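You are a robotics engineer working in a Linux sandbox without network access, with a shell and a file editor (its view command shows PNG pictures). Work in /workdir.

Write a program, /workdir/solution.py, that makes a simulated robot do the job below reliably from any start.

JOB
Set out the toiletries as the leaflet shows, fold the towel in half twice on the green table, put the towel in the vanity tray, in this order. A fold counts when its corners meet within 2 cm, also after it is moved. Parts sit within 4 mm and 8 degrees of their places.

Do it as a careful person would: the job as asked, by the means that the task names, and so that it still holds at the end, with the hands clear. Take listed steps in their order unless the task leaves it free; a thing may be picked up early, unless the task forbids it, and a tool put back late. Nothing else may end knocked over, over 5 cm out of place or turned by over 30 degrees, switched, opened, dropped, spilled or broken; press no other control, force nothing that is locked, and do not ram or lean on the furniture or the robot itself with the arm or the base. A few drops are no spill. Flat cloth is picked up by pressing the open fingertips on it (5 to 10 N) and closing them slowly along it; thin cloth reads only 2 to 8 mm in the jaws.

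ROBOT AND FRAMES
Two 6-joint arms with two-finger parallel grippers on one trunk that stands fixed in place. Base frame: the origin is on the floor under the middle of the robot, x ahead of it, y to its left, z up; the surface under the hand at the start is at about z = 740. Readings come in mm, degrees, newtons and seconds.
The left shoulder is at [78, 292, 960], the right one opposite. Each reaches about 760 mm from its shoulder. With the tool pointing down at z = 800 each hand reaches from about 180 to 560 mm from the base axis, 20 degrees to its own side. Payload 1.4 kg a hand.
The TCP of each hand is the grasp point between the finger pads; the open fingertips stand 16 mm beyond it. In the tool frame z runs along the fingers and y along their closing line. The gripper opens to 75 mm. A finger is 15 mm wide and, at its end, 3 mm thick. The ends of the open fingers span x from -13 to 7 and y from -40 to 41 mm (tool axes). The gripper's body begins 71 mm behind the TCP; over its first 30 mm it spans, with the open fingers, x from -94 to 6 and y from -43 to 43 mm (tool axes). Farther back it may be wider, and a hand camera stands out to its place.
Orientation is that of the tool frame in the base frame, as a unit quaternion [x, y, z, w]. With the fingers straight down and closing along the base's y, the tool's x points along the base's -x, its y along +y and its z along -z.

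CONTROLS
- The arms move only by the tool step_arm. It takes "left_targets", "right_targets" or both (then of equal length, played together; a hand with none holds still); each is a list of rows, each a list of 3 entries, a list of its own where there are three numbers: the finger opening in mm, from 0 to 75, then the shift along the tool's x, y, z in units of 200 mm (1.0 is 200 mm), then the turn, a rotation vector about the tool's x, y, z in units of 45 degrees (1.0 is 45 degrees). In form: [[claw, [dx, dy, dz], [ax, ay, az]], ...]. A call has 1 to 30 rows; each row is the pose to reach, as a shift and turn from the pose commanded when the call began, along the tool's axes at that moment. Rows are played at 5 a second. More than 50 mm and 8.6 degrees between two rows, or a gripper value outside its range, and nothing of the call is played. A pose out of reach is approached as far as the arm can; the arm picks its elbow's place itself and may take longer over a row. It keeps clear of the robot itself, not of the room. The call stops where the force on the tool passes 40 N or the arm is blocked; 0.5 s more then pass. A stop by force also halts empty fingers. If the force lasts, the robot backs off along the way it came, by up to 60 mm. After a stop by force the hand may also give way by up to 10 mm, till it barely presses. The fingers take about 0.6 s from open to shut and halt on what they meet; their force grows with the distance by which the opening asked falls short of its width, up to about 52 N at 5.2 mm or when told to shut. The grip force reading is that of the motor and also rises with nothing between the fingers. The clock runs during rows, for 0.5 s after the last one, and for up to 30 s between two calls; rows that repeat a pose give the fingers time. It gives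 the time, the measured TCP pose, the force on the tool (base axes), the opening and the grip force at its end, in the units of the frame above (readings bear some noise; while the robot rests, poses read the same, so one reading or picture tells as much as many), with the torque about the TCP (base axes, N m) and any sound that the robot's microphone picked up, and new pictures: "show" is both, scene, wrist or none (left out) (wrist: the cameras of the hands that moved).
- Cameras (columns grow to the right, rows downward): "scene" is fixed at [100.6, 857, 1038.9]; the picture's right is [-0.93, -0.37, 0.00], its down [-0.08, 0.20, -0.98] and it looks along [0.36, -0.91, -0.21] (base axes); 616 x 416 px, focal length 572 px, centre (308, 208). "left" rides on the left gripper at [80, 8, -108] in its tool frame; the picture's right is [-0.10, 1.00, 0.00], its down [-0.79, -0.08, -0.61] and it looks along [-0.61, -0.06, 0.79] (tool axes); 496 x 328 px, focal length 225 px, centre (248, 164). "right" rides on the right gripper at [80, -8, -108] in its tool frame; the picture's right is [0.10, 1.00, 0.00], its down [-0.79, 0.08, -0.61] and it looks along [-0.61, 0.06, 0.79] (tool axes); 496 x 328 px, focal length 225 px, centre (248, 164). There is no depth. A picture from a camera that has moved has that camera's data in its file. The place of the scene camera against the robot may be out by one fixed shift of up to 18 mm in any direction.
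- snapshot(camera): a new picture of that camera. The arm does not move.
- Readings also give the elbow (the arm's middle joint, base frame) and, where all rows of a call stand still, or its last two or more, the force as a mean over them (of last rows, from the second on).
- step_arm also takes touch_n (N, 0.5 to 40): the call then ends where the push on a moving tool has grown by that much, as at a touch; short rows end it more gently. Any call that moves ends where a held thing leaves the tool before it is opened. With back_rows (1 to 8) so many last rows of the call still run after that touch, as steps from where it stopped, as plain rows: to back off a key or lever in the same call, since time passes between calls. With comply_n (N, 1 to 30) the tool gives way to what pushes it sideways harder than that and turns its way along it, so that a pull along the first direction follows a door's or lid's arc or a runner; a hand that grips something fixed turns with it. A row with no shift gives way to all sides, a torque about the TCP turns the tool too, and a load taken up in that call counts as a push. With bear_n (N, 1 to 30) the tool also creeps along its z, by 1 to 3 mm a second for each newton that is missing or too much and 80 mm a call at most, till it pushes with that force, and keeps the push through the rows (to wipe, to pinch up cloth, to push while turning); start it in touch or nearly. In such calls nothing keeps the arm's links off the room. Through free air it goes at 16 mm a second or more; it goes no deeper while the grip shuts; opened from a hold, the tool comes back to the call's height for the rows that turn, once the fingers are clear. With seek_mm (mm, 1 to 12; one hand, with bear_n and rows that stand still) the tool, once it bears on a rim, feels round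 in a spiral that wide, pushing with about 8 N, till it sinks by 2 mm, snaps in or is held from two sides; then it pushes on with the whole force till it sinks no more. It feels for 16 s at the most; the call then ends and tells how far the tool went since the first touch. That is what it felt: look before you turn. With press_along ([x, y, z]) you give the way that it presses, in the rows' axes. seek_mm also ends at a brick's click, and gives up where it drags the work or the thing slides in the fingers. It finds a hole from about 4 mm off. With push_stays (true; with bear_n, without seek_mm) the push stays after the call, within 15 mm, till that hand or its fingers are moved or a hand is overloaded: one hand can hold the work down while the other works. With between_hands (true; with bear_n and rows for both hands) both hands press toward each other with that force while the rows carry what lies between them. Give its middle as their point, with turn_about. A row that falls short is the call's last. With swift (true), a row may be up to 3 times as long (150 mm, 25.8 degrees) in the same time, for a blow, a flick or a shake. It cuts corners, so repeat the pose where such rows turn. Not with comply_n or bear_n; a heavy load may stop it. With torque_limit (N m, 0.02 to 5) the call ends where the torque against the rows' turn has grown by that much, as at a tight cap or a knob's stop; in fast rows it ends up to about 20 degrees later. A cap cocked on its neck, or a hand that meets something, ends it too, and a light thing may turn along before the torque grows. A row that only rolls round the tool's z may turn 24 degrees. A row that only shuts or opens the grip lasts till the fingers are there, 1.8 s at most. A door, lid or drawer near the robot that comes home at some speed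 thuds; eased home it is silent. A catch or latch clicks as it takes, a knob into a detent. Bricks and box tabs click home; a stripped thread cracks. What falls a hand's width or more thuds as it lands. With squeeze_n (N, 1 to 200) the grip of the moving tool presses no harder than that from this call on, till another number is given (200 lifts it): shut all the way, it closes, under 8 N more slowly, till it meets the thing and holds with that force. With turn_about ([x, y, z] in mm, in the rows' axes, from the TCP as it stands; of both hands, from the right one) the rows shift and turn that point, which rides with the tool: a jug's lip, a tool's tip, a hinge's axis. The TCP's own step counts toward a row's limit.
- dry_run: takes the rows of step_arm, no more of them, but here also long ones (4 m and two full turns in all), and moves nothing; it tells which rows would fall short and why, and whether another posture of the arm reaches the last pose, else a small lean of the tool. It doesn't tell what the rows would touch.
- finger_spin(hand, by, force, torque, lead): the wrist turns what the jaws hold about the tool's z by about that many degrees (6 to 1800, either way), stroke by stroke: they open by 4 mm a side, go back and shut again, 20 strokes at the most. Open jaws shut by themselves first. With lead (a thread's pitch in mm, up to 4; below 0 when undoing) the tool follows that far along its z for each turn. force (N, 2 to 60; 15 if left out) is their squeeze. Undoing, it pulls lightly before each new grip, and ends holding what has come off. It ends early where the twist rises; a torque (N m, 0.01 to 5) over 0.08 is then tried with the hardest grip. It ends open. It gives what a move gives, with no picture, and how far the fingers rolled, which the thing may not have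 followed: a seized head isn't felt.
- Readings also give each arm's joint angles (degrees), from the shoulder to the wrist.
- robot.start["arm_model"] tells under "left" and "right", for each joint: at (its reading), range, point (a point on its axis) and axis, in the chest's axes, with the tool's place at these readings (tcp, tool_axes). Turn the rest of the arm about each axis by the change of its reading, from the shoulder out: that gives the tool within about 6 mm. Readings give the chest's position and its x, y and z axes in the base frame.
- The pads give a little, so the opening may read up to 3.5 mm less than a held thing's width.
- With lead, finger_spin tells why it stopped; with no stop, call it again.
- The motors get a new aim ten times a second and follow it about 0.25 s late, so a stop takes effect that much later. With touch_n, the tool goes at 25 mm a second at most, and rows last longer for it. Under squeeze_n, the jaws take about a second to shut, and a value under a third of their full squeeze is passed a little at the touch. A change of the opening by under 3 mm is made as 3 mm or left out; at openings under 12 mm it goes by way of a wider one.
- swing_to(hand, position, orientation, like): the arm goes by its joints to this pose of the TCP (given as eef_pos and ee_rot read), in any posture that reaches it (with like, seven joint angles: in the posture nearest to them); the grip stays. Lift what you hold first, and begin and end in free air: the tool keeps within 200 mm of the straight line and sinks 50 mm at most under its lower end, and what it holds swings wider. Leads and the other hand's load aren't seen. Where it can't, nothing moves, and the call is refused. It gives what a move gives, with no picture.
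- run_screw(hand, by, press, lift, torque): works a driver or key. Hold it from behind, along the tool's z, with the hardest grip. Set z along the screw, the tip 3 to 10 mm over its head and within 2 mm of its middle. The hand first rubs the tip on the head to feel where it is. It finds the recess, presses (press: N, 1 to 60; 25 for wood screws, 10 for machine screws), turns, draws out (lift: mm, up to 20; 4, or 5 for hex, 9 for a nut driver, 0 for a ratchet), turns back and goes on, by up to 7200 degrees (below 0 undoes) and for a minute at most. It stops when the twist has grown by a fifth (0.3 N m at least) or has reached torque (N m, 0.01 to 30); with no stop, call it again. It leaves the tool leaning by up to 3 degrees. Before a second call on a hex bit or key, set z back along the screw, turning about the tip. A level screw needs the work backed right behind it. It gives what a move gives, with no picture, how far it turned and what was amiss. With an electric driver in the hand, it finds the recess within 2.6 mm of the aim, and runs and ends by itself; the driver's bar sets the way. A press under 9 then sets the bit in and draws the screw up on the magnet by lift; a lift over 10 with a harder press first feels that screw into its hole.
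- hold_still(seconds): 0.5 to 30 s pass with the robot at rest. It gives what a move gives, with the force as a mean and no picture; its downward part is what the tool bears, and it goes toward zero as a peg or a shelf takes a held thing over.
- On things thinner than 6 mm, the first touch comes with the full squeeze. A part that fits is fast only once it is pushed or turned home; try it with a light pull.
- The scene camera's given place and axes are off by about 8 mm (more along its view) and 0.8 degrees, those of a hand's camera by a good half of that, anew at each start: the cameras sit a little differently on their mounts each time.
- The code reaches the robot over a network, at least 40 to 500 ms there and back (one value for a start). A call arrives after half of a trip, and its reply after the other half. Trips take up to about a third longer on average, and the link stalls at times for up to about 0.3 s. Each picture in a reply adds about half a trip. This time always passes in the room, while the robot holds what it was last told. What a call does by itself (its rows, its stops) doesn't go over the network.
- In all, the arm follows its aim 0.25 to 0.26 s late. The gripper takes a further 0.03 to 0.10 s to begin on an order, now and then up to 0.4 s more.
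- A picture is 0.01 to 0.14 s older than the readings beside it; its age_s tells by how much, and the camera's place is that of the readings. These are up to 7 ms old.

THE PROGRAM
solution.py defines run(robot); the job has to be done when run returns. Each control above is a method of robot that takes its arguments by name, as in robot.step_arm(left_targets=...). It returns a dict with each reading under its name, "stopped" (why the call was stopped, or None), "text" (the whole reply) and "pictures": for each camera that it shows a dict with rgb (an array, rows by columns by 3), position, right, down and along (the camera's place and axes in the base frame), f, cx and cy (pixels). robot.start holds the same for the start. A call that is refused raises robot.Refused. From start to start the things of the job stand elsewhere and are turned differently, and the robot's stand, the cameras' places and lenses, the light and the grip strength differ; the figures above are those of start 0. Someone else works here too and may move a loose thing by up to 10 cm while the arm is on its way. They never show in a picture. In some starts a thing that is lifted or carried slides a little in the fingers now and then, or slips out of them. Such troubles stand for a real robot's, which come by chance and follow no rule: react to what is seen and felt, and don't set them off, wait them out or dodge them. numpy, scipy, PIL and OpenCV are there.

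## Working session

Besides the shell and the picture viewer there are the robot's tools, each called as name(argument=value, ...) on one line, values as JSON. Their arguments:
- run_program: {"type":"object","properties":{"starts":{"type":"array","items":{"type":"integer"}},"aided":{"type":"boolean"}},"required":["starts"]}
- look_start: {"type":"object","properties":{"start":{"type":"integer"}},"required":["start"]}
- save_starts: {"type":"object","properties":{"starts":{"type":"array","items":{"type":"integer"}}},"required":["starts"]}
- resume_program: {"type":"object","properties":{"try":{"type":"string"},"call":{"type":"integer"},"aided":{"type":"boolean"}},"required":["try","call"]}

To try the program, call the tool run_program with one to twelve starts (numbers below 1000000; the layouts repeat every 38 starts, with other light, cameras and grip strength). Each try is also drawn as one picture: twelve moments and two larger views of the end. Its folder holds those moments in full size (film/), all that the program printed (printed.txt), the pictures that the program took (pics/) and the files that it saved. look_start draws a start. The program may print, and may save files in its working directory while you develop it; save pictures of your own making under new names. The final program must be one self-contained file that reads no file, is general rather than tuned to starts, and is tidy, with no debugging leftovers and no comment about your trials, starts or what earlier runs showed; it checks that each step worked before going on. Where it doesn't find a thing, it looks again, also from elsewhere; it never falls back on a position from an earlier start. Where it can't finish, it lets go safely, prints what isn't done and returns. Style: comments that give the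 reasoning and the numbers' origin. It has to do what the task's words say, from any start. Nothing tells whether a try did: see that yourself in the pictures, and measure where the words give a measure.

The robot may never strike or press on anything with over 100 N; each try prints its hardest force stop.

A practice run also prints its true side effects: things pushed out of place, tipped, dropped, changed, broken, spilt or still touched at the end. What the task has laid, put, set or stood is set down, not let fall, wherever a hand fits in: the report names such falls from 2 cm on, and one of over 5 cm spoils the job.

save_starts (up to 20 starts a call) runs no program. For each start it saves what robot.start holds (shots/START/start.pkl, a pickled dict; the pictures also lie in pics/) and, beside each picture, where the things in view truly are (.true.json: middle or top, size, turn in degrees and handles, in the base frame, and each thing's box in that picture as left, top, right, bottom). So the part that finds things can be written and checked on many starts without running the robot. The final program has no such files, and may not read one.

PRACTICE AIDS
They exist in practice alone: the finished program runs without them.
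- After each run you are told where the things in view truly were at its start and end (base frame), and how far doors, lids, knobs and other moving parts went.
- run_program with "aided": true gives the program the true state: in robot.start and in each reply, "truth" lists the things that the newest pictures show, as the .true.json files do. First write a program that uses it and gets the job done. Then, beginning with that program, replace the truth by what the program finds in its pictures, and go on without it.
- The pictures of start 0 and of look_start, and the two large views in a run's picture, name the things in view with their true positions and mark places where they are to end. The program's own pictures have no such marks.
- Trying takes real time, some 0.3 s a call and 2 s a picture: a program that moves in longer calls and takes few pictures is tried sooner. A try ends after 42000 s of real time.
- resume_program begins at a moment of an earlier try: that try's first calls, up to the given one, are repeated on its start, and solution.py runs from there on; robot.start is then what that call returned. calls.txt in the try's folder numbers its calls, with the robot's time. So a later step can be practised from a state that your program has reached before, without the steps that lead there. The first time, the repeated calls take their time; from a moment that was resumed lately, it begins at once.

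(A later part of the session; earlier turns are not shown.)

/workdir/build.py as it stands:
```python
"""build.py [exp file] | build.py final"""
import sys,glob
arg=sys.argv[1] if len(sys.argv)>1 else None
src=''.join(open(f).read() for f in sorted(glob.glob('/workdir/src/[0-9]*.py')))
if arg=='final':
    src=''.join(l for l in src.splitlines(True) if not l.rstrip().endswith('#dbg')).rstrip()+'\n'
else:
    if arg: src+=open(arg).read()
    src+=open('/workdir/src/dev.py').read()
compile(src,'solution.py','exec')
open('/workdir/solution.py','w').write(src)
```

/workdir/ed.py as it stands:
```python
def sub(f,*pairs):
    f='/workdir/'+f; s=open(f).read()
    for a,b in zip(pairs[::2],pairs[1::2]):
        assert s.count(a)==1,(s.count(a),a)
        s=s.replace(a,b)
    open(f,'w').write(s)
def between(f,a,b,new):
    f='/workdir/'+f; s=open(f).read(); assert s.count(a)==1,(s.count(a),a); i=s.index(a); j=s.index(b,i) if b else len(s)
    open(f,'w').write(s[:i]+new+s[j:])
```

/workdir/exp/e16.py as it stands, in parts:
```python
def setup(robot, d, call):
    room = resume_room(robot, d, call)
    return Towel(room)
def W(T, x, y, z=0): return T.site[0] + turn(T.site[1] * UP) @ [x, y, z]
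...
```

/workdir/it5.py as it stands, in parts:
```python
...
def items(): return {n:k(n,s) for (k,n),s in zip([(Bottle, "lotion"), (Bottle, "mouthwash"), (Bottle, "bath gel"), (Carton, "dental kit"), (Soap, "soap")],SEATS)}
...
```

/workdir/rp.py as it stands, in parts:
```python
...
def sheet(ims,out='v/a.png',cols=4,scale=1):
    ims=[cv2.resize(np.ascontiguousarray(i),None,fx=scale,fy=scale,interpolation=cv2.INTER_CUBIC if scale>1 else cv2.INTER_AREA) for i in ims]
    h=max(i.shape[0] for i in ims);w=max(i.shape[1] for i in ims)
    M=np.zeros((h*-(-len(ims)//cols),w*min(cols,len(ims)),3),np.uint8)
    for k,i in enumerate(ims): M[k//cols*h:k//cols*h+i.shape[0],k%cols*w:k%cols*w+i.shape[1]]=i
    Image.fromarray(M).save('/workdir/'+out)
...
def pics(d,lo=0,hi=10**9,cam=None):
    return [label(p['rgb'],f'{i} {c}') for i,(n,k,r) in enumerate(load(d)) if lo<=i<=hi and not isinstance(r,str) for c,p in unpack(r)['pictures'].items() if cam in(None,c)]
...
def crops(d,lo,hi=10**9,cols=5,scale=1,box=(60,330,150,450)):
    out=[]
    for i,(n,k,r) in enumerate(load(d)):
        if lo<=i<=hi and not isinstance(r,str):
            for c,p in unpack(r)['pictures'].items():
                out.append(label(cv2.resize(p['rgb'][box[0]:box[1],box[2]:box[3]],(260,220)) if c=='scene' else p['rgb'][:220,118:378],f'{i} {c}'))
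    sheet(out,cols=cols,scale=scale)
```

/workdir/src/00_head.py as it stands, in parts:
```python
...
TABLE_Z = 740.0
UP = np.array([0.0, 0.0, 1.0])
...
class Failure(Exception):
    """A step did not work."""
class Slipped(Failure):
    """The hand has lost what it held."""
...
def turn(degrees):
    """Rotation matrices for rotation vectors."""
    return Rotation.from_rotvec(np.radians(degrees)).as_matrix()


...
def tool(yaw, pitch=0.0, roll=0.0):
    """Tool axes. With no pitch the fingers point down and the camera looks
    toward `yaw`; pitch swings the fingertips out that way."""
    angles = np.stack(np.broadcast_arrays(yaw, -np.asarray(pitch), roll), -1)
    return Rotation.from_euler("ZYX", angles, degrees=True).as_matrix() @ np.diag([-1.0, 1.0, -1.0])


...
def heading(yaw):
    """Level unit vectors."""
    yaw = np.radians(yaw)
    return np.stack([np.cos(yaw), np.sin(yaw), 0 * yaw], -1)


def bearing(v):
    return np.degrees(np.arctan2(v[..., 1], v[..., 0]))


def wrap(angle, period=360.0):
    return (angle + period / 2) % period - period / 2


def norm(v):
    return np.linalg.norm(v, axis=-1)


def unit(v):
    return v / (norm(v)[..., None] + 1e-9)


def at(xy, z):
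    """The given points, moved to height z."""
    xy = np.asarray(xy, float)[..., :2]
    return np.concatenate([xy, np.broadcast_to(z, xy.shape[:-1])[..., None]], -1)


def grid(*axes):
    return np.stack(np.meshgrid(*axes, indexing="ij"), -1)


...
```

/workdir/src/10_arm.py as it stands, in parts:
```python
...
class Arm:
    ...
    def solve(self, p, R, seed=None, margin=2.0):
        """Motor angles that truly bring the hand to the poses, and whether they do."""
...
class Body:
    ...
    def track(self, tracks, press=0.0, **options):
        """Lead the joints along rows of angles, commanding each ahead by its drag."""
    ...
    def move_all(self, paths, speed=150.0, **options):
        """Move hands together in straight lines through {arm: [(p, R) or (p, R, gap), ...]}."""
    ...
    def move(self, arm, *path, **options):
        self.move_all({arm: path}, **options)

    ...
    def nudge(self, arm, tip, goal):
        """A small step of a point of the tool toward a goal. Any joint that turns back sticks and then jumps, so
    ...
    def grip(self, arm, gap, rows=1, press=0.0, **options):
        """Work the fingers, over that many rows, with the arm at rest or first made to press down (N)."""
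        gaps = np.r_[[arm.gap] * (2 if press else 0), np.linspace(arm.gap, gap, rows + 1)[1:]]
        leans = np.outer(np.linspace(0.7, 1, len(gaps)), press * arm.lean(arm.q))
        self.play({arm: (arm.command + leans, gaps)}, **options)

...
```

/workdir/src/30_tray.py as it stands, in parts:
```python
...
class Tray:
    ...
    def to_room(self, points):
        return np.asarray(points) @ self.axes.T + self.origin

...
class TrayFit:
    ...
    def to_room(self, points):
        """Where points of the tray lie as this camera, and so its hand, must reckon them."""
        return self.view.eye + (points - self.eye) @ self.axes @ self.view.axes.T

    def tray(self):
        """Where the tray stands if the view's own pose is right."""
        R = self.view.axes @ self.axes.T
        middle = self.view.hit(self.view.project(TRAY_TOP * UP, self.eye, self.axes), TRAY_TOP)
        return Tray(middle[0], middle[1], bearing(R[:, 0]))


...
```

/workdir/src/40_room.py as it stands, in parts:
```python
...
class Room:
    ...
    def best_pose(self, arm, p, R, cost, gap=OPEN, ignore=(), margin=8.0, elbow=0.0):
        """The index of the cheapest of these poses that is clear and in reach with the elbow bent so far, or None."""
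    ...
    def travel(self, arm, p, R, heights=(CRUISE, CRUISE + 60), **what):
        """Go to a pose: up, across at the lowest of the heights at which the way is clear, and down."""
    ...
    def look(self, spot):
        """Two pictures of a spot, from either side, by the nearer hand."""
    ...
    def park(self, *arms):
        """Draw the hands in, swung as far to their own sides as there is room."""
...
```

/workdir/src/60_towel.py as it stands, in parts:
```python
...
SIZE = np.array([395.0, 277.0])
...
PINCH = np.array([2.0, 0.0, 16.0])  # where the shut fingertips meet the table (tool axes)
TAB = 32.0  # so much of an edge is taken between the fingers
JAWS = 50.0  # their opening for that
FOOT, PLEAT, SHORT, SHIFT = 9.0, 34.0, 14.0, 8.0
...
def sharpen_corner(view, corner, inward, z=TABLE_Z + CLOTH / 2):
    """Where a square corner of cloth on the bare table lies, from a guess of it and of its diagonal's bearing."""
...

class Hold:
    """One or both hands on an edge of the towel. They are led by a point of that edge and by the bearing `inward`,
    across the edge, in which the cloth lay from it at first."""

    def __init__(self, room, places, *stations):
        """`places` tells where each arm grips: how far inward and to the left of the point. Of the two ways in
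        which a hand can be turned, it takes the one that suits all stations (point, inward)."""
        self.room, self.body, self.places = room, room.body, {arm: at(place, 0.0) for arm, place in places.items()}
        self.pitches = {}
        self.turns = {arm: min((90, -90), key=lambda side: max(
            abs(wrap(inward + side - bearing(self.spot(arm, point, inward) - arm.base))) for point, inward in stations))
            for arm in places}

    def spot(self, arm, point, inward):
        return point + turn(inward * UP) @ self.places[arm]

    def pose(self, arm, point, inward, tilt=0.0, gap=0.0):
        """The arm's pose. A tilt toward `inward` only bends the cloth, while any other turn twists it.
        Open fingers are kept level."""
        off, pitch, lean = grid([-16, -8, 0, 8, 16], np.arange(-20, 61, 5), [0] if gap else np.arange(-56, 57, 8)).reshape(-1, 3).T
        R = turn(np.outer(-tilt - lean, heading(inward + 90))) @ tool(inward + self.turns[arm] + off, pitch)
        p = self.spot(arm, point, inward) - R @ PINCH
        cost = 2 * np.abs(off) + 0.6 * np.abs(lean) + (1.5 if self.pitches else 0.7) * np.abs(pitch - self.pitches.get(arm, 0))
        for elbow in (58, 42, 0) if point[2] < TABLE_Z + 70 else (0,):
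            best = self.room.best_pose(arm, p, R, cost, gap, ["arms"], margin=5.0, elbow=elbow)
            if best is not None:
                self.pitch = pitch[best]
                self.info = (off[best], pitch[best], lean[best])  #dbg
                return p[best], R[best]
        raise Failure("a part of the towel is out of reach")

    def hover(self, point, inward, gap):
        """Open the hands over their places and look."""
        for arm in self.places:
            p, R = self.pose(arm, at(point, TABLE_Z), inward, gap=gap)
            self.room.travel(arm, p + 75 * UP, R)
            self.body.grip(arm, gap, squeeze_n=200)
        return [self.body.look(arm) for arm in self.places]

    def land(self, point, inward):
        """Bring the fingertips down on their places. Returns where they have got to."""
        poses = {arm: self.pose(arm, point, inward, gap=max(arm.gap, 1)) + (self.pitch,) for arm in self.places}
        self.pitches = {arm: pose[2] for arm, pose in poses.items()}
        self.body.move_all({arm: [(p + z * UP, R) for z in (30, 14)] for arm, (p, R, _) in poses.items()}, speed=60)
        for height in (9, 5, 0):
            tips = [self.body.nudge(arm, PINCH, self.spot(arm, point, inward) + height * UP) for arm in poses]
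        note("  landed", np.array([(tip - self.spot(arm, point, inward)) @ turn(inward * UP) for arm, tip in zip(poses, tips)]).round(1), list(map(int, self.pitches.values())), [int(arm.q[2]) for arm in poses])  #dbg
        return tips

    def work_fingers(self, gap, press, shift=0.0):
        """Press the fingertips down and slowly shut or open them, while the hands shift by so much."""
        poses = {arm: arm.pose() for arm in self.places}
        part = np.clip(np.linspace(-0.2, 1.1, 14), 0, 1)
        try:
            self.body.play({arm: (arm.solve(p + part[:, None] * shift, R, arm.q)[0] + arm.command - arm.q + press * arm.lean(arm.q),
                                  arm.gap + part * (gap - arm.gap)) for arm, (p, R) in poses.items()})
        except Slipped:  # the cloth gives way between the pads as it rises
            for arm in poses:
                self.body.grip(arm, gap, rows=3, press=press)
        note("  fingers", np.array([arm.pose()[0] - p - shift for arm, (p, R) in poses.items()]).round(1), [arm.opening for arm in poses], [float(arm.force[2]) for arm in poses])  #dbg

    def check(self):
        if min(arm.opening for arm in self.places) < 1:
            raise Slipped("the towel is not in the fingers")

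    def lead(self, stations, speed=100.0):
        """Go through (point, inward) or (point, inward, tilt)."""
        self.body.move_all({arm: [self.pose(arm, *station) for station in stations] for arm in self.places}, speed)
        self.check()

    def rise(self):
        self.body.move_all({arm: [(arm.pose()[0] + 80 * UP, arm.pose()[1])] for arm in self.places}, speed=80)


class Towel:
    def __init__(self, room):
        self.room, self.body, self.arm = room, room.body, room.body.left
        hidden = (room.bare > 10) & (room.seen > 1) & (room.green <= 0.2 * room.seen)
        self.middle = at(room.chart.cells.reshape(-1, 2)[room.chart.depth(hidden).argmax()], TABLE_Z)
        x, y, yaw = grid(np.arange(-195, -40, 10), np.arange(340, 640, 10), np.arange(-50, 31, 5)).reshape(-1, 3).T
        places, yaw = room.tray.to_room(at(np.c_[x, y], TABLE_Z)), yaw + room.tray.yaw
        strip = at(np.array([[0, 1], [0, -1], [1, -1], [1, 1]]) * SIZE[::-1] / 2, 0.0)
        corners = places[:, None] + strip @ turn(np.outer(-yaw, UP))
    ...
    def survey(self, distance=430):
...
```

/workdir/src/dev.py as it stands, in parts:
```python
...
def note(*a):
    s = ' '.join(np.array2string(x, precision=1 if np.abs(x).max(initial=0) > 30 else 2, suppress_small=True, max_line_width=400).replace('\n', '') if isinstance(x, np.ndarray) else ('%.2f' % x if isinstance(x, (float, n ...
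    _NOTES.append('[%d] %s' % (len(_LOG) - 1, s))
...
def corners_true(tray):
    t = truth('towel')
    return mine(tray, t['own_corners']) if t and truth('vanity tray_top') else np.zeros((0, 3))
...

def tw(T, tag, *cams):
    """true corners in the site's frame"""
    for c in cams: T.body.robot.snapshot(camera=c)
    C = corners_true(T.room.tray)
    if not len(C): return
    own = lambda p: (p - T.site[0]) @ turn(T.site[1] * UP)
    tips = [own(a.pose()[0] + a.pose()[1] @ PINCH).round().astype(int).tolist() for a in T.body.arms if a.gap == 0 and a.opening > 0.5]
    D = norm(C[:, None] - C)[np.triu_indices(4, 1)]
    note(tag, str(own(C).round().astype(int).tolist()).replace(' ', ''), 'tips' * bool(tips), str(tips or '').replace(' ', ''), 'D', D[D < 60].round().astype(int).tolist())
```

```bash
cd /workdir && python3 - <<'E'
from ed import *
between('src/60_towel.py','class Hold:','class Towel:','''class Hold:
    """One or both hands on an edge of the towel. They are led by a point of that edge and by the bearing `inward`,
    across the edge, in which the cloth lay from it at first."""

    def __init__(self, room, places, *stations):
        """`places` tells where each arm grips: how far inward and to the left of the point. Of the two ways in
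        which a hand can be turned, it takes the one that suits all stations (point, inward)."""
        self.room, self.body, self.places = room, room.body, {arm: at(place, 0.0) for arm, place in places.items()}
        self.pitches = {}
        self.turns = {arm: min((90, -90), key=lambda side: max(
            abs(wrap(inward + side - bearing(self.spot(arm, point, inward) - arm.base))) for point, inward in stations))
            for arm in places}

    def spot(self, arm, point, inward):
        return point + turn(inward * UP) @ self.places[arm]

    def pose(self, arm, point, inward, tilt=0.0, gap=0.0):
        """The arm's pose. A tilt of the fingers toward `inward` only bends the cloth, while any other turn twists it.
        Open fingers keep exactly to the tilt."""
        off, pitch, lean = grid([-16, -8, 0, 8, 16], np.arange(-20, 61, 5), [0] if gap else np.arange(-80, 81, 8)).reshape(-1, 3).T
        R = turn(np.outer(-tilt - lean, heading(inward + 90))) @ tool(inward + self.turns[arm] + off, pitch)
        p = self.spot(arm, point, inward) - R @ PINCH
        cost = 2 * np.abs(off) + 0.6 * np.abs(lean) + (1.5 if self.pitches else 0.7) * np.abs(pitch - self.pitches.get(arm, 0))
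        for elbow in (58, 42, 0) if point[2] < TABLE_Z + 70 else (0,):
            best = self.room.best_pose(arm, p, R, cost, gap, ["arms"], margin=5.0, elbow=elbow)
            if best is not None:
                self.pitch = pitch[best]
                self.info = (off[best], pitch[best], lean[best])  #dbg
                return p[best], R[best]
        raise Failure("a part of the towel is out of reach")

    def hover(self, point, inward, tilt):
        """Open the hands over their places and look."""
        for arm in self.places:
            p, R = self.pose(arm, point - JAWS / 2 * heading(inward), inward, tilt, JAWS)
            self.room.travel(arm, p + 75 * UP, R)
            self.body.grip(arm, JAWS, squeeze_n=200)
        return [self.body.look(arm) for arm in self.places]

    def pinch(self, point, inward, tilt):
        """The inner finger holds the cloth down while the outer one sweeps the edge up against it."""
        gaps, tracks, starts = np.r_[np.linspace(JAWS, 0, 18), 0, 0], {}, {}
        across = heading(inward) * np.cos(np.radians(tilt)) - UP * np.sin(np.radians(tilt))
        for arm in self.places:
            p, R = self.pose(arm, point + UP, inward, tilt, JAWS)
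            self.pitches[arm], tracks[arm] = self.pitch, (p - gaps[:, None] / 2 * across, R)
            starts[arm] = [(tracks[arm][0][0] + z * UP, R) for z in (35, 0)]
        self.body.move_all(starts, speed=70)
        for arm in tracks: note("  down", arm.name, (arm.pose()[0] - tracks[arm][0][0]) @ turn(inward * UP), "pitch", self.pitches[arm], "J3", arm.q[2], arm.force)  #dbg
        try:
            self.body.track({arm: (arm.solve(p, R, arm.q)[0], gaps) for arm, (p, R) in tracks.items()},
                            press=np.interp(gaps, [14, 32], [6.0, 1.0])[:, None])
        except Slipped:  # the cloth gives way between the pads as it rises
            for arm in tracks:
                self.body.grip(arm, 0, rows=3, press=5.0)
        for arm in tracks: note("  pinch", arm.name, (arm.pose()[0] - tracks[arm][0][-1]) @ turn(inward * UP), "gap", arm.opening, arm.force)  #dbg
        self.check()

    def check(self):
        if min(arm.opening for arm in self.places) < 1:
            raise Slipped("the towel is not in the fingers")

    def lead(self, stations, speed=100.0):
        """Go through (point, inward) or (point, inward, tilt)."""
        self.body.move_all({arm: [self.pose(arm, *station) for station in stations] for arm in self.places}, speed)
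        for arm in self.places: note("  led", arm.name, (arm.pose()[0] - self.pose(arm, *stations[-1])[0]) @ turn(stations[-1][1] * UP), np.array(self.info), "gap", arm.opening)  #dbg
        self.check()

    def let_go(self, outward):
        """Open toward the side on which the edge is to fall, and rise."""
        poses = {arm: arm.pose() for arm in self.places}
        self.body.move_all({arm: [(p + 4 * UP + 12 * heading(outward), R, 24), (p + 22 * UP + 25 * heading(outward), R, JAWS)]
                            for arm, (p, R) in poses.items()}, speed=25)
        self.body.move_all({arm: [(p + 85 * UP + 25 * heading(outward), R)] for arm, (p, R) in poses.items()})


''')
sub('src/60_towel.py','TAB = 32.0','TAB = 25.0','JAWS = 50.0','JAWS = 44.0')
E
cat exp/lib.txt - > exp/e17.py <<'E'
def run(robot):
    T = setup(robot, '024_start1', 399); L = T.body.left; b = T.body
    T.site = (np.array([387.4, 264.7, 740.]), 0.)
    X, T0, T1 = 35, 20, -50
    B, A = W(T, -10, 203), W(T, -13, -193); inward = bearing(A - B); way = heading(inward)
    hold = Hold(T.room, {L: (TAB, X)}, (B, inward), (A, inward))
    B = at(sharpen_corner(hold.hover(B, inward, T0)[0], B, inward + 45), TABLE_Z)
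    hold.pinch(B, inward, T0); tw(T, 'pinched', 'scene', 'left')
    hold.places[L][0] = 0; radius = SIZE[0] / 2 - TAB
    arc = [((A + B) / 2 - radius * np.cos(a) * way + (6 * a + 0.85 * radius * np.sin(a)) * UP, inward, np.interp(a, [0.3, 2], [T0, T1])) for a in np.radians(np.arange(20, 181, 20))]
    hold.lead(arc[:4], speed=70); tw(T, 'top', 'scene', 'left')
    hold.lead(arc[4:], speed=70); tw(T, 'down', 'scene', 'left')
    p, R = L.pose()
    b.move(L, (p + 8 * UP + 8 * way, R, 26), (p + 12 * UP + 45 * way, R, 36), (p + 60 * UP + 55 * way, R), speed=30); tw(T, 'FOLD2', 'scene', 'left')
E
python3 build.py exp/e17.py
```

```text
(no output)
```

resume_program(try="024_start1", call=399, aided=true)

```text
start 1: the program ran to its end; ended at 645 s after 17 calls; force stops 0; side effects: none; picture: runs/030_start1/film.png
truly, at the start (base frame, mm): lotion bottle middle [430.0, 69.0, 779.0], turned 90.0 degrees; mouthwash bottle middle [443.0, -75.0, 779.0], turned 164.0 degrees; bath gel bottle middle [449.0, -278.0, 779.0], turned 85.0 degrees; dental kit middle [400.0, -146.0, 785.0], turned -89.0 degrees; wrapped soap middle [544.0, -404.0, 750.0], turned -158.0 degrees; towel middle [536.0, 372.0, 762.0], its own corners [[544.0, 408.0, 743.0], [600.0, 292.0, 743.0], [539.0, 264.0, 770.0], [454.0, 470.0, 743.0]], 30% lying open; green table top [730.0, 170.0, 740.0], turned -90.0 degrees; vanity tray top [620.0, -91.0, 746.0], turned -90.0 degrees; vanity tray middle [620.0, -125.0, 752.0], turned -90.0 degrees
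truly, at the end (base frame, mm): lotion bottle middle [731.0, -228.0, 787.0], turned 41.0 degrees; mouthwash bottle middle [680.0, -229.0, 787.0], turned 88.0 degrees; bath gel bottle middle [631.0, -228.0, 787.0], turned 82.0 degrees; dental kit middle [581.0, -228.0, 793.0], turned -90.0 degrees; towel middle [451.0, 174.0, 754.0], its own corners [[393.0, 92.0, 772.0], [389.0, 71.0, 743.0], [392.0, 83.0, 749.0], [413.0, 66.0, 756.0]], 27% lying open; green table top [730.0, 170.0, 740.0], turned -90.0 degrees; vanity tray top [620.0, -91.0, 746.0], turned -90.0 degrees; vanity tray middle [620.0, -125.0, 752.0], turned -90.0 degrees
```

```bash
cd /workdir && grep -vE "STOPPED|>>|hover|corner |site" runs/030_start1/notes.txt | cut -c1-150; python3 -c "
from rp import *
crops('030_start1',405,cols=4,box=(170,400,180,450))"
```

```text
[404]   down left [-0.32 -1.04  0.06] pitch 0 J3 73.79 [-1.2 -1.1  1.9]
[405]   pinch left [-5.    4.08  6.03] gap 4.20 [3.5 3.5 8.9]
[407] pinched [[-1,201,7],[-13,-193,3],[-5,-181,13],[5,191,22]] tips [[23,187,7]] D [19, 18]
[408]   led left [ 1.81 -0.28 -0.69] [0 0 0] gap 2.90
[410] top [[8,60,159],[-13,-193,3],[-5,-181,13],[5,28,161]] tips [[20,34,152]] D [32, 18]
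[411]   led left [-4.13 -3.46  3.18] [ 0  0 32] gap 3.10
[413] down [[8,-157,40],[-11,-195,3],[-8,-182,12],[-1,-164,31]] tips [[15,-162,22]] D [56, 41, 15, 16, 43, 27]
[416] FOLD2 [[-7,-173,32],[-11,-194,3],[-8,-182,9],[13,-199,16]]   D [36, 25, 36, 14, 28, 28]
[416] real 98.88 cpu 0.74
```

View /workdir/v/a.png

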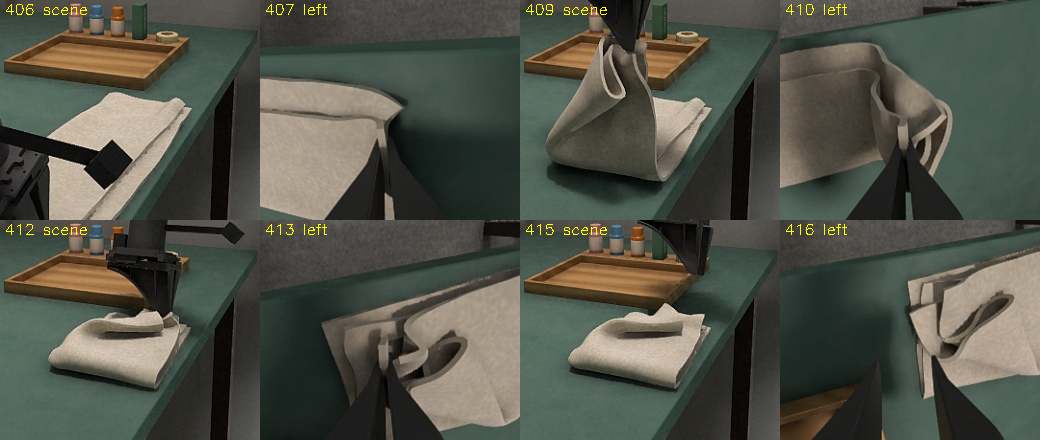

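```bash
cd /workdir && python3 -c "
from rp import *
crops('024_start17',671,684,cols=4,box=(170,416,280,580))"
```

```text
(no output)
```

View /workdir/v/a.png

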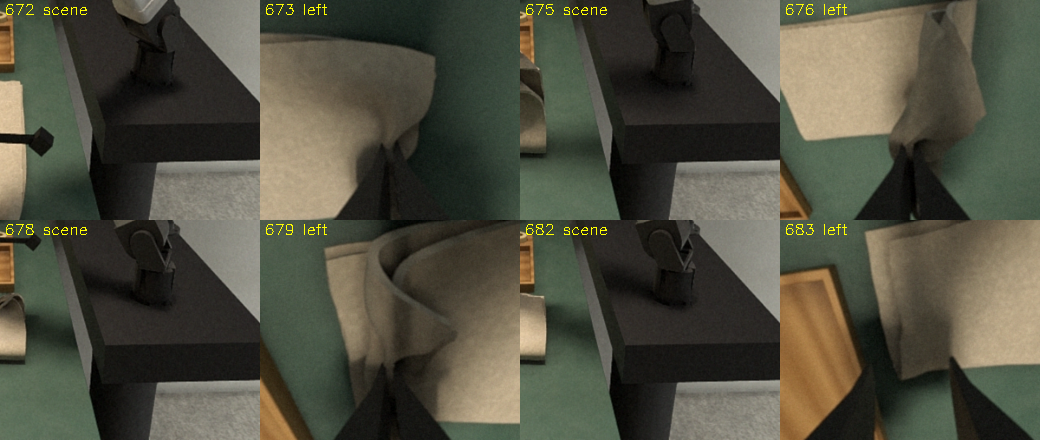

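```bash
cd /workdir && python3 - <<'E'
from ed import *
between('src/dev.py','def tw(T',None,'''def tw(T, tag, *cams):
    """true corners in the site's frame; a packet's corners against its first, in its own axes"""
    for c in cams: T.body.robot.snapshot(camera=c)
    C = corners_true(T.room.tray)
    if not len(C): return
    own = lambda p: (p - T.site[0]) @ turn(T.site[1] * UP)
    tips = [own(a.pose()[0] + a.pose()[1] @ PINCH).round().astype(int).tolist() for a in T.body.arms if a.gap == 0 and a.opening > 0.5]
    D = norm((C[:, None] - C)[..., :2])[np.triu_indices(4, 1)]
    P = own(C)
    if D.max() < 80: P[1:] -= P[0]; D = D[[D.argmax()]]
    note(tag, str(P.round().astype(int).tolist()).replace(' ', ''), 'tips' * bool(tips), str(tips or '').replace(' ', ''), 'D', D[D < 80].round().astype(int).tolist())
''')
E
cat exp/lib.txt - > exp/e18.py <<'E'
def run(robot):
    global JAWS
    T = setup(robot, '024_start17', 697); L = T.body.left; b = T.body
    T.site = (np.array([263.8, 315.8, 740.]), 0.); tw(T, 'start')
    def box():
        T.middle = corners_true(T.room.tray).mean(0) + [70, 100, 0]
        o = T.survey(330); return o.rim.min(0), o.rim.max(0)
    for H in (230, 70):
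        lo, hi = box(); S = np.array([(lo[0] + hi[0]) / 2, hi[1], 740.]); JAWS = 60.
        hold = Hold(T.room, {L: (36, 0)}, (S, -90))
        hold.hover(S, -90, 20); hold.pinch(S, -90, 20); tw(T, 'pinched', 'left')
        y = np.array([0, 1., 0])
        if H > 100:
            hold.lead([(S + f * y + z * UP, -90, 20) for f, z in ((-5, 50), (-50, 130), (-150, 200), (-180, H))], speed=80); tw(T, 'hanging', 'scene')
            hold.lead([(S + f * y + z * UP, -90, 20) for f, z in ((-150, 190), (-100, 160), (-30, 90), (0, 30), (5, 8))], speed=70)
        else:
            hold.lead([(S + f * y + z * UP, -90, 20) for f, z in ((0, 50), (30, 70), (60, 70), (75, 8))], speed=80)
        tw(T, 'laid'); hold.let_go(90); tw(T, 'free', 'scene')
    lo, hi = box(); S = np.array([(lo[0] + hi[0]) / 2 - 10, lo[1] + 8, 740.]); JAWS = 70.
    T.room.park(L)
    hold = Hold(T.room, {b.right: (45, 0)}, (S, 90))
    hold.hover(S, 90, 25); hold.pinch(S, 90, 25); tw(T, 'pinched', 'right', 'scene')
    hold.lead([(S - f * y + z * UP, 90, 25) for f, z in ((-5, 50), (-50, 130), (-110, 200), (-110, 230))], speed=80); tw(T, 'hanging', 'scene')
    E = T.room.tray.to_room([-110, 34, 746.])
    hold.lead([(E + [180, 0, 230], 0, 25)])
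    hold.lead([(E + [-f, 0, z], 0, 25) for f, z in ((-150, 190), (-100, 160), (-30, 90), (0, 30), (5, 8))], speed=70)
    tw(T, 'laid', 'right'); hold.let_go(180); tw(T, 'free', 'scene', 'right')
E
python3 build.py exp/e18.py
```

```text
(no output)
```

resume_program(try="024_start17", call=697, aided=true)

```text
start 17: the program ran to its end; ended at 1372 s after 73 calls; force stops 0; side effects: none; picture: runs/031_start17/film.png
truly, at the start (base frame, mm): lotion bottle middle [343.0, 144.0, 779.0], turned -38.0 degrees; mouthwash bottle middle [360.0, -269.0, 779.0], turned 141.0 degrees; bath gel bottle middle [286.0, 198.0, 779.0], turned 143.0 degrees; dental kit middle [213.0, -78.0, 785.0], turned -50.0 degrees; wrapped soap middle [214.0, -268.0, 750.0], turned 136.0 degrees; towel middle [309.0, 397.0, 760.0], its own corners [[325.0, 437.0, 743.0], [358.0, 317.0, 744.0], [266.0, 276.0, 743.0], [247.0, 525.0, 743.0]], 32% lying open; green table top [530.0, 220.0, 740.0], turned -90.0 degrees; vanity tray top [420.0, -41.0, 746.0], turned -90.0 degrees; vanity tray middle [420.0, -75.0, 752.0], turned -90.0 degrees
truly, at the end (base frame, mm): lotion bottle middle [530.0, -178.0, 787.0], turned -87.0 degrees; mouthwash bottle middle [481.0, -181.0, 787.0], turned 165.0 degrees; bath gel bottle middle [431.0, -178.0, 787.0], turned 86.0 degrees; dental kit middle [379.0, -179.0, 793.0], turned -90.0 degrees; wrapped soap middle [320.0, -177.0, 768.0], turned -50.0 degrees; towel middle [418.0, 20.0, 769.0], its own corners [[342.0, 83.0, 755.0], [305.0, 14.0, 752.0], [326.0, 23.0, 764.0], [370.0, 72.0, 765.0]], 29% lying open; green table top [530.0, 220.0, 740.0], turned -90.0 degrees; vanity tray top [420.0, -41.0, 746.0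], turned -90.0 degrees; vanity tray middle [420.0, -75.0, 752.0], turned -90.0 degrees; leaflet middle [702.0, 84.0, 873.0], turned -97.0 degrees
```

```bash
cd /workdir && grep -vE "STOPPED|>>|hover|corner |site|shot" runs/031_start17/notes.txt | cut -c1-150; python3 -c "
from rp import *
d='031_start17'
sheet([p[60:416,0:360] for p in pics(d,698,cam='scene')]+[p[:,70:430] for p in pics(d,698,cam='right')],cols=5,scale=.8)"
```

```text
[697] start [[0,-186,9],[-7,-28,0],[1,-11,9],[-3,-1,-6]]   D [29]
[714]   down left [ 0.43  0.33 -3.78] pitch 0 J3 118.18 [-1.   0.9  4. ]
[715]   pinch left [0.84 5.57 1.81] gap 6.20 [ 2.1  5.  12.7]
[716] pinched [[0,-186,9],[-7,-29,0],[1,-11,9],[-3,-2,-6]] tips [[66,-31,3]] D [30]
[717]   led left [ 0.64 -1.06 -5.86] [0 0 0] gap 4.60
[718] hanging [[-21,-200,62],[4,-22,-31],[-3,-34,5],[15,20,-16]] tips [[59,-211,224]] D [57]
[719]   led left [ 4.91 -1.18  2.91] [0 0 0] gap 4.60
[719] laid [[-26,-160,9],[5,-44,-4],[0,-20,9],[6,-3,-6]] tips [[59,-30,11]] D [44]
[722] free [[-26,-161,9],[6,-44,-4],[0,-20,9],[6,-2,-6]]   D [44]
[738]   down left [ 0.52  0.63 -3.61] pitch 0 J3 119.81 [-0.2 -0.2  4.4]
[739]   pinch left [ 0.68  0.38 -0.17] gap 4.30 [ 0.9  4.8 13.6]
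[740] pinched [[-26,-161,9],[6,-44,-4],[2,-21,9],[6,-3,-6]] tips [[52,-23,1]] D [44]
[741]   led left [ 2.08  0.49 -3.19] [0 0 0] gap 4.30
[741] laid [[-17,-101,9],[10,-44,-4],[3,-18,9],[6,-2,-6]] tips [[52,51,5]] D [45]
[744] free [[-17,-101,9],[10,-44,-4],[3,-19,9],[6,-2,-6]]   D [45]
[758]   down right [-0.46 -0.54  2.39] pitch 5 J3 72.86 [ 0.4 -1.3  5.8]
[759]   pinch right [-1.95 -2.87  9.9 ] gap 8.00 [-2.9 -7.9 10.3]
[761] pinched [[-14,-95,14],[38,-33,12],[20,-12,32],[6,-2,-11]] tips [[50,-92,11]] D [50]
[762]   led right [-2.72 -0.35 -9.58] [ 0  5 32] gap 5.40
[763] hanging [[-17,12,199],[7,-11,225],[-7,16,240],[95,-85,67]] tips [[48,17,220]] D [33, 11, 30]
[764]   led right [-2.    0.88 -0.96] [ 0 -5  0] gap 4.30
[765]   led right [4.71 2.51 5.69] [  8   5 -48] gap 4.00
[766] laid [[71,-232,16],[90,-319,56],[122,-310,35],[99,-243,25]] tips [[84,-353,20]] D [30, 33, 77, 71]
[770] free [[71,-232,15],[34,-301,12],[55,-292,24],[99,-243,25]]   D [78, 62, 30, 23, 66]
[770] real 356.82 cpu 2.70
```

View /workdir/v/a.png

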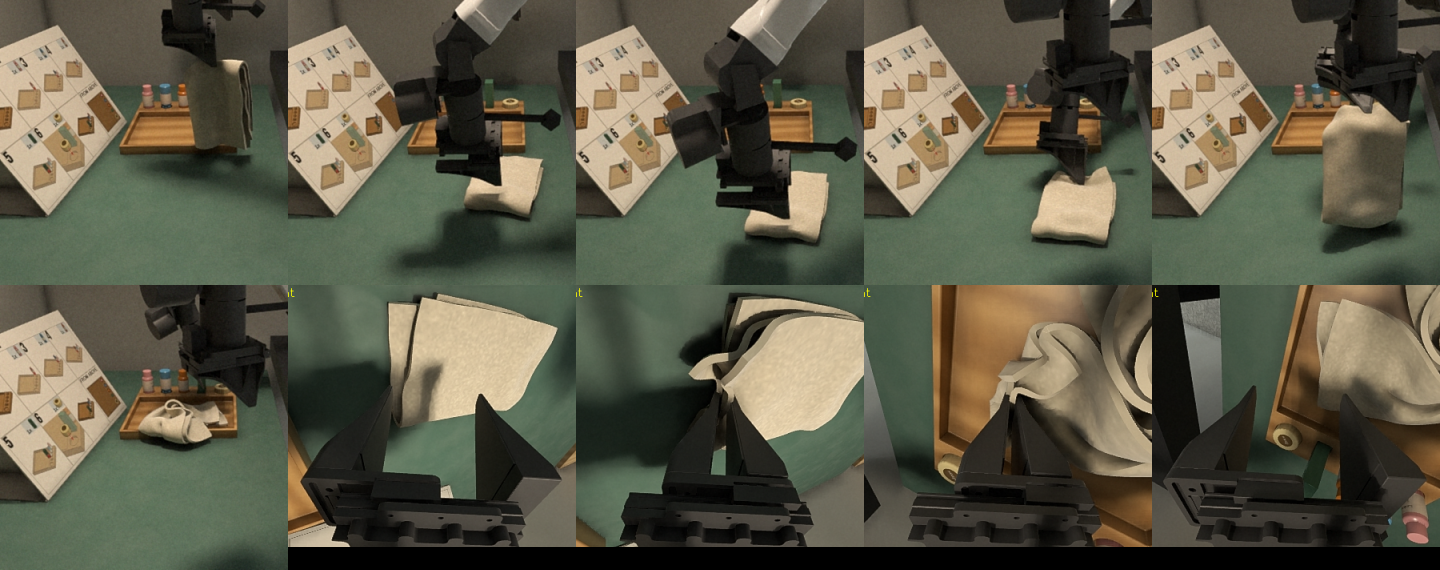

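```bash
cd /workdir && cat >> exp/lib.txt <<'E'
def fence_pose(arm, F, inward, gap, h, side):
    tilt = np.degrees(np.arcsin(h / gap)); across = heading(inward) * np.cos(np.radians(tilt)) + UP * np.sin(np.radians(tilt))
    R = turn(-tilt * heading(inward + 90)) @ tool(inward + side, 0)
    return F + gap / 2 * across - R @ PINCH, R, gap
def draw(T, arm, F, inward, gaps, h=15, press=4, side=-90):
    p, R, g = fence_pose(arm, F, inward, gaps[0], h, side)
    T.body.move(arm, (p + 60 * UP, R, g), (p + 30 * UP, R), (p, R), speed=60); tw(T, 'on')
    for g in gaps[1:]:
        try: T.body.move(arm, fence_pose(arm, F, inward, g, h, side), speed=5, press=press)
        except Slipped: note('slip')
        p, R = arm.pose(); note('   tips', np.array([(p + R @ (PINCH + [0, s * arm.opening / 2, 0]) - F) @ turn(inward * UP) for s in (1, -1)]).round(), arm.force); tw(T, 'gap %d' % g)
    T.body.move(arm, (p + 70 * UP, R), speed=50)
E
python3 - <<'E'
from ed import *
sub('src/60_towel.py','np.cos(np.radians(tilt)) - UP * np.sin','np.cos(np.radians(tilt)) + UP * np.sin')
E
cat exp/lib.txt - > exp/e19.py <<'E'
def run(robot):
    T = setup(robot, '024_start17', 665); L = T.body.left; b = T.body
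    T.site = (np.array([263.8, 315.8, 740.]), 0.); tw(T, 'start')
    X, T0, T1 = 70, 15, -50
    B, A = W(T, 7, 195), W(T, 1, -198); inward = bearing(A - B); way = heading(inward)
    hold = Hold(T.room, {L: (TAB, X)}, (B, inward), (A, inward))
    B = at(sharpen_corner(hold.hover(B, inward, T0)[0], B, inward + 45), TABLE_Z); A = B + 393 * way
    hold.pinch(B, inward, T0); tw(T, 'pinched', 'left')
    hold.places[L][0] = 0; radius = SIZE[0] / 2 - TAB - 14
    arc = [((A + B) / 2 - (14 + radius * np.cos(a)) * way + (7 * a + 0.85 * radius * np.sin(a)) * UP, inward, np.interp(a, [0.3, 2], [T0, T1])) for a in np.radians(np.arange(20, 181, 20))]
    hold.lead(arc[:4], speed=70); tw(T, 'top', 'left')
    hold.lead(arc[4:], speed=70); tw(T, 'down', 'left')
    p, R = L.pose()
    b.move(L, (p + 8 * UP + 8 * way, R, 26), (p + 12 * UP + 45 * way, R, 36), (p + 60 * UP + 55 * way, R), speed=30); tw(T, 'FOLD2', 'left')
    draw(T, L, A + [40, -3, 0], 90, [72, 62, 52, 44, 36]); tw(T, 'DRAWN', 'left')
E
python3 build.py exp/e19.py
```

```text
(no output)
```

resume_program(try="024_start17", call=665, aided=true)

```text
start 17: the program ran to its end; ended at 1224 s after 20 calls; force stops 0; side effects: none; picture: runs/032_start17/film.png
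truly, at the start (base frame, mm): lotion bottle middle [343.0, 144.0, 779.0], turned -38.0 degrees; mouthwash bottle middle [360.0, -269.0, 779.0], turned 141.0 degrees; bath gel bottle middle [286.0, 198.0, 779.0], turned 143.0 degrees; dental kit middle [213.0, -78.0, 785.0], turned -50.0 degrees; wrapped soap middle [214.0, -268.0, 750.0], turned 136.0 degrees; towel middle [309.0, 397.0, 760.0], its own corners [[325.0, 437.0, 743.0], [358.0, 317.0, 744.0], [266.0, 276.0, 743.0], [247.0, 525.0, 743.0]], 32% lying open; green table top [530.0, 220.0, 740.0], turned -90.0 degrees; vanity tray top [420.0, -41.0, 746.0], turned -90.0 degrees; vanity tray middle [420.0, -75.0, 752.0], turned -90.0 degrees
truly, at the end (base frame, mm): lotion bottle middle [531.0, -178.0, 787.0], turned -87.0 degrees; mouthwash bottle middle [481.0, -181.0, 787.0], turned 165.0 degrees; bath gel bottle middle [431.0, -178.0, 787.0], turned 86.0 degrees; dental kit middle [379.0, -179.0, 793.0], turned -90.0 degrees; wrapped soap middle [320.0, -177.0, 768.0], turned -50.0 degrees; towel middle [335.0, 223.0, 751.0], its own corners [[270.0, 115.0, 749.0], [275.0, 139.0, 755.0], [275.0, 147.0, 761.0], [270.0, 117.0, 743.0]], 29% lying open; green table top [530.0, 220.0, 740.0], turned -90.0 degrees; vanity tray top [420.0, -41.0, 746.0], turned -90.0 degrees; vanity tray middle [420.0, -75.0, 752.0], turned -90.0 degrees; leaflet middle [702.0, 84.0, 873.0], turned -97.0 degrees
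```

```bash
cd /workdir && grep -vE "STOPPED|>>|hover|corner |site|shot" runs/032_start17/notes.txt | cut -c1-150; python3 -c "
from rp import *
crops('032_start17',666,cols=6)"
```

```text
[665] start [[8,-189,18],[27,187,9],[7,195,3],[1,-198,4]]   D [11, 22]
[670]   down left [2.46 2.68 8.18] pitch 0 J3 87.30 [-1.2 -1.1  9.8]
[671]   pinch left [-5.69  2.33  3.39] gap 4.70 [0.9 4.7 8.4]
[672] pinched [[5,-193,11],[13,193,11],[12,201,3],[0,-194,4]] tips [[77,180,4]] D [5, 8]
[673]   led left [ 4.01  0.54 -6.76] [0 0 0] gap 4.10
[674] top [[5,-193,11],[58,-18,106],[4,42,143],[0,-194,4]] tips [[73,40,136]] D [5]
[675]   led left [ 5.36  0.49 -1.72] [0 0 0] gap 4.10
[676] down [[5,-194,11],[19,28,5],[7,39,9],[-5,0,-7]] tips [[70,-147,20]] D [41]
[678] FOLD2 [[3,-195,11],[20,28,5],[8,39,7],[-4,0,-7]]   D [41]
[679] on [[3,-195,13],[19,28,5],[6,43,17],[-4,-1,-10]]   D [45]
[680]    tips [[61. -0. 16.] [ 0.  1.  1.]] [-1.4  3.   6.5]
[680] gap 62 [[3,-197,13],[9,25,3],[5,35,9],[-3,0,-10]]   D [36]
[681]    tips [[52.  0. 17.] [ 3.  1.  1.]] [-1.9  2.8  7.2]
[681] gap 52 [[4,-197,13],[7,26,3],[4,35,9],[-2,0,-10]]   D [36]
[682]    tips [[45.  1. 17.] [ 5.  1.  1.]] [0.2 1.8 6.5]
[682] gap 44 [[4,-198,11],[5,24,5],[3,30,10],[-1,1,-8]]   D [30]
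[683]    tips [[39.  1. 18.] [ 6.  2.  2.]] [-1.   3.5  6.4]
[683] gap 36 [[4,-199,8],[5,23,11],[3,28,15],[0,4,-5]]   D [28]
[685] DRAWN [[0,-200,9],[5,24,6],[5,32,12],[0,2,-6]]   D [32]
[685] real 177.10 cpu 0.82
```

View /workdir/v/a.png

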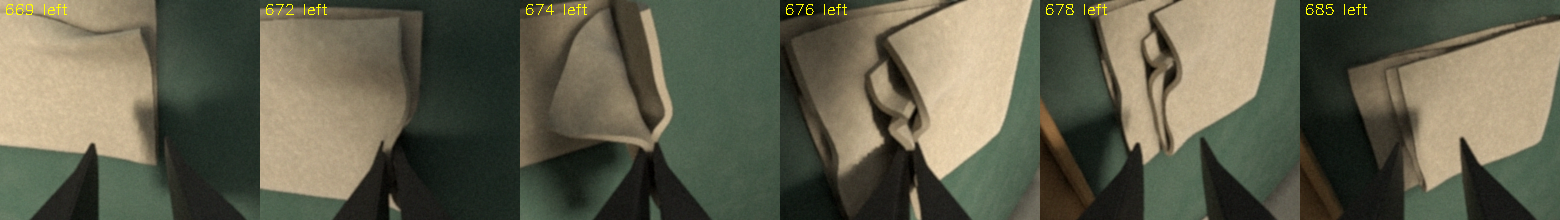

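```bash
cd /workdir && cat >> exp/lib.txt <<'E'
def inch(T, arm, F, I, by, h=4, press=5, z=8):
    inward = bearing(I - F); gap = norm((I - F)[:2]); F = at(F, TABLE_Z + z)
    side = min((90, -90), key=lambda s: abs(wrap(inward + s - bearing(F - arm.base))))
    p, R, g = fence_pose(arm, F, inward, gap, h, side)
    T.body.move(arm, (p + 50 * UP, R, g), (p + 30 * UP, R), (p + 16 * UP, R), speed=60)
    for dz in (10, 5, 0): T.body.nudge(arm, PINCH, p + R @ PINCH + dz * UP)
    def tips():
        p, R = arm.pose(); note('   tips', np.array([(p + R @ (PINCH + [0, s * arm.opening / 2, 0]) - F) @ turn(inward * UP) for s in (1, -1)]).round(), arm.force)
    tips()
    try: T.body.move(arm, fence_pose(arm, F, inward, gap - by, h * (gap - by) / gap, side), speed=5, press=press)
    except Slipped: note('slip')
    tips(); tw(T, 'closed by %d' % by, arm.name)
    p, R = arm.pose(); T.body.move(arm, (p + 70 * UP, R), speed=50); tw(T, 'free', arm.name)
E
cat exp/lib.txt - > exp/e19.py <<'E'
def run(robot):
    T = setup(robot, '024_start17', 665); L = T.body.left; b = T.body
    T.site = (np.array([263.8, 315.8, 740.]), 0.); tw(T, 'start')
    X, T0, T1, tab = 66, 15, 0, 30
    B, A = W(T, 7, 195), W(T, 1, -198); inward = bearing(A - B); way = heading(inward)
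    hold = Hold(T.room, {L: (tab, X)}, (B, inward), (A, inward))
    B = at(sharpen_corner(hold.hover(B, inward, T0)[0], B, inward + 45), TABLE_Z); A = B + 393 * way
    hold.pinch(B, inward, T0); tw(T, 'pinched', 'left')
    hold.places[L][0] = 0; radius = SIZE[0] / 2 - tab - 14
    arc = [((A + B) / 2 - (14 + radius * np.cos(a)) * way + (7 * a + 0.85 * radius * np.sin(a)) * UP, inward, np.interp(a, [0.3, 2], [T0, T1])) for a in np.radians(np.arange(20, 181, 20))]
    hold.lead(arc[:5], speed=70); tw(T, 'top', 'left')
    hold.lead(arc[5:], speed=70); tw(T, 'down', 'left')
    hold.let_go(inward); tw(T, 'FOLD2')
    C = corners_true(T.room.tray); off = sharpen_corner(b.look(L), C[3], 45) + [2, 2, 0] - C[[0, 3]].min(0); note('off', off)
    for k in (1, 2, 1, 2):
        C = corners_true(T.room.tray) + off; e = at(C[k] - C[0], 0.)
        if norm(e) > 10: inch(T, L, C[0] + [18, 4, 0], C[0] + [18, 4, 0] + e + 4 * unit(e), norm(e) - 6)
E
python3 build.py exp/e19.py
```

```text
(no output)
```

resume_program(try="024_start17", call=665, aided=true)

```text
start 17: the program ran to its end; ended at 1236 s after 31 calls; force stops 0; side effects: none; picture: runs/033_start17/film.png
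truly, at the start (base frame, mm): lotion bottle middle [343.0, 144.0, 779.0], turned -38.0 degrees; mouthwash bottle middle [360.0, -269.0, 779.0], turned 141.0 degrees; bath gel bottle middle [286.0, 198.0, 779.0], turned 143.0 degrees; dental kit middle [213.0, -78.0, 785.0], turned -50.0 degrees; wrapped soap middle [214.0, -268.0, 750.0], turned 136.0 degrees; towel middle [309.0, 397.0, 760.0], its own corners [[325.0, 437.0, 743.0], [358.0, 317.0, 744.0], [266.0, 276.0, 743.0], [247.0, 525.0, 743.0]], 32% lying open; green table top [530.0, 220.0, 740.0], turned -90.0 degrees; vanity tray top [420.0, -41.0, 746.0], turned -90.0 degrees; vanity tray middle [420.0, -75.0, 752.0], turned -90.0 degrees
truly, at the end (base frame, mm): lotion bottle middle [531.0, -178.0, 787.0], turned -87.0 degrees; mouthwash bottle middle [481.0, -181.0, 787.0], turned 165.0 degrees; bath gel bottle middle [431.0, -178.0, 787.0], turned 86.0 degrees; dental kit middle [379.0, -179.0, 793.0], turned -90.0 degrees; wrapped soap middle [320.0, -177.0, 768.0], turned -50.0 degrees; towel middle [331.0, 223.0, 752.0], its own corners [[271.0, 126.0, 750.0], [263.0, 129.0, 758.0], [273.0, 146.0, 762.0], [269.0, 126.0, 743.0]], 28% lying open; green table top [530.0, 220.0, 740.0], turned -90.0 degrees; vanity tray top [420.0, -41.0, 746.0], turned -90.0 degrees; vanity tray middle [420.0, -75.0, 752.0], turned -90.0 degrees; leaflet middle [702.0, 84.0, 873.0], turned -97.0 degrees
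```

```bash
cd /workdir && grep -vE "STOPPED|>>|hover|corner |site|shot" runs/033_start17/notes.txt | cut -c1-150; python3 -c "
from rp import *
crops('033_start17',670,cols=6)"
```

```text
[665] start [[8,-189,18],[27,187,9],[7,195,3],[1,-198,4]]   D [11, 22]
[670]   down left [2.38 3.11 8.2 ] pitch 0 J3 89.83 [-0.9 -2.7  7.7]
[671]   pinch left [-3.28  0.77  2.03] gap 4.20 [1.2 4.6 8.8]
[672] pinched [[4,-190,11],[17,194,15],[22,200,11],[-1,-191,4]] tips [[68,172,3]] D [5, 8]
[673]   led left [ 3.29  2.1  -4.82] [0 0 0] gap 4.00
[674] top [[4,-190,11],[16,16,149],[22,25,150],[-1,-191,4]] tips [[67,-14,136]] D [5, 11]
[675]   led left [ 6.93 -1.2  -3.22] [0 0 0] gap 4.00
[676] down [[3,-188,12],[9,23,43],[11,43,39],[-5,-1,-8]] tips [[62,-144,19]] D [47]
[678] FOLD2 [[2,-188,11],[-7,5,9],[3,26,21],[-4,-1,-8]]   D [28]
[680] off [-4.9 -0.5 -0.5]
[684]    tips [[28.  1.  5.] [-2.  1.  1.]] [-0.9  0.3  4.6]
[685]    tips [[11.  2. -0.] [ 1.  2. -2.]] [-0.3  1.   5. ]
[686] closed by 20 [[1,-187,4],[-7,3,4],[6,22,9],[-4,-1,-3]]   D [25]
[688] free [[0,-189,11],[-6,3,7],[3,21,11],[-3,-1,-8]]   D [23]
[692]    tips [[23. -1.  5.] [-2. -0.  1.]] [-0.8  0.   4. ]
[693]    tips [[ 9.  0. -1.] [ 0.  0. -2.]] [-1.4  1.2  7.3]
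[694] closed by 15 [[1,-186,3],[-7,3,5],[4,19,12],[-3,0,-2]]   D [20]
[696] free [[1,-189,10],[-8,3,8],[2,20,12],[-2,0,-7]]   D [20]
[696] real 208.31 cpu 0.87
```

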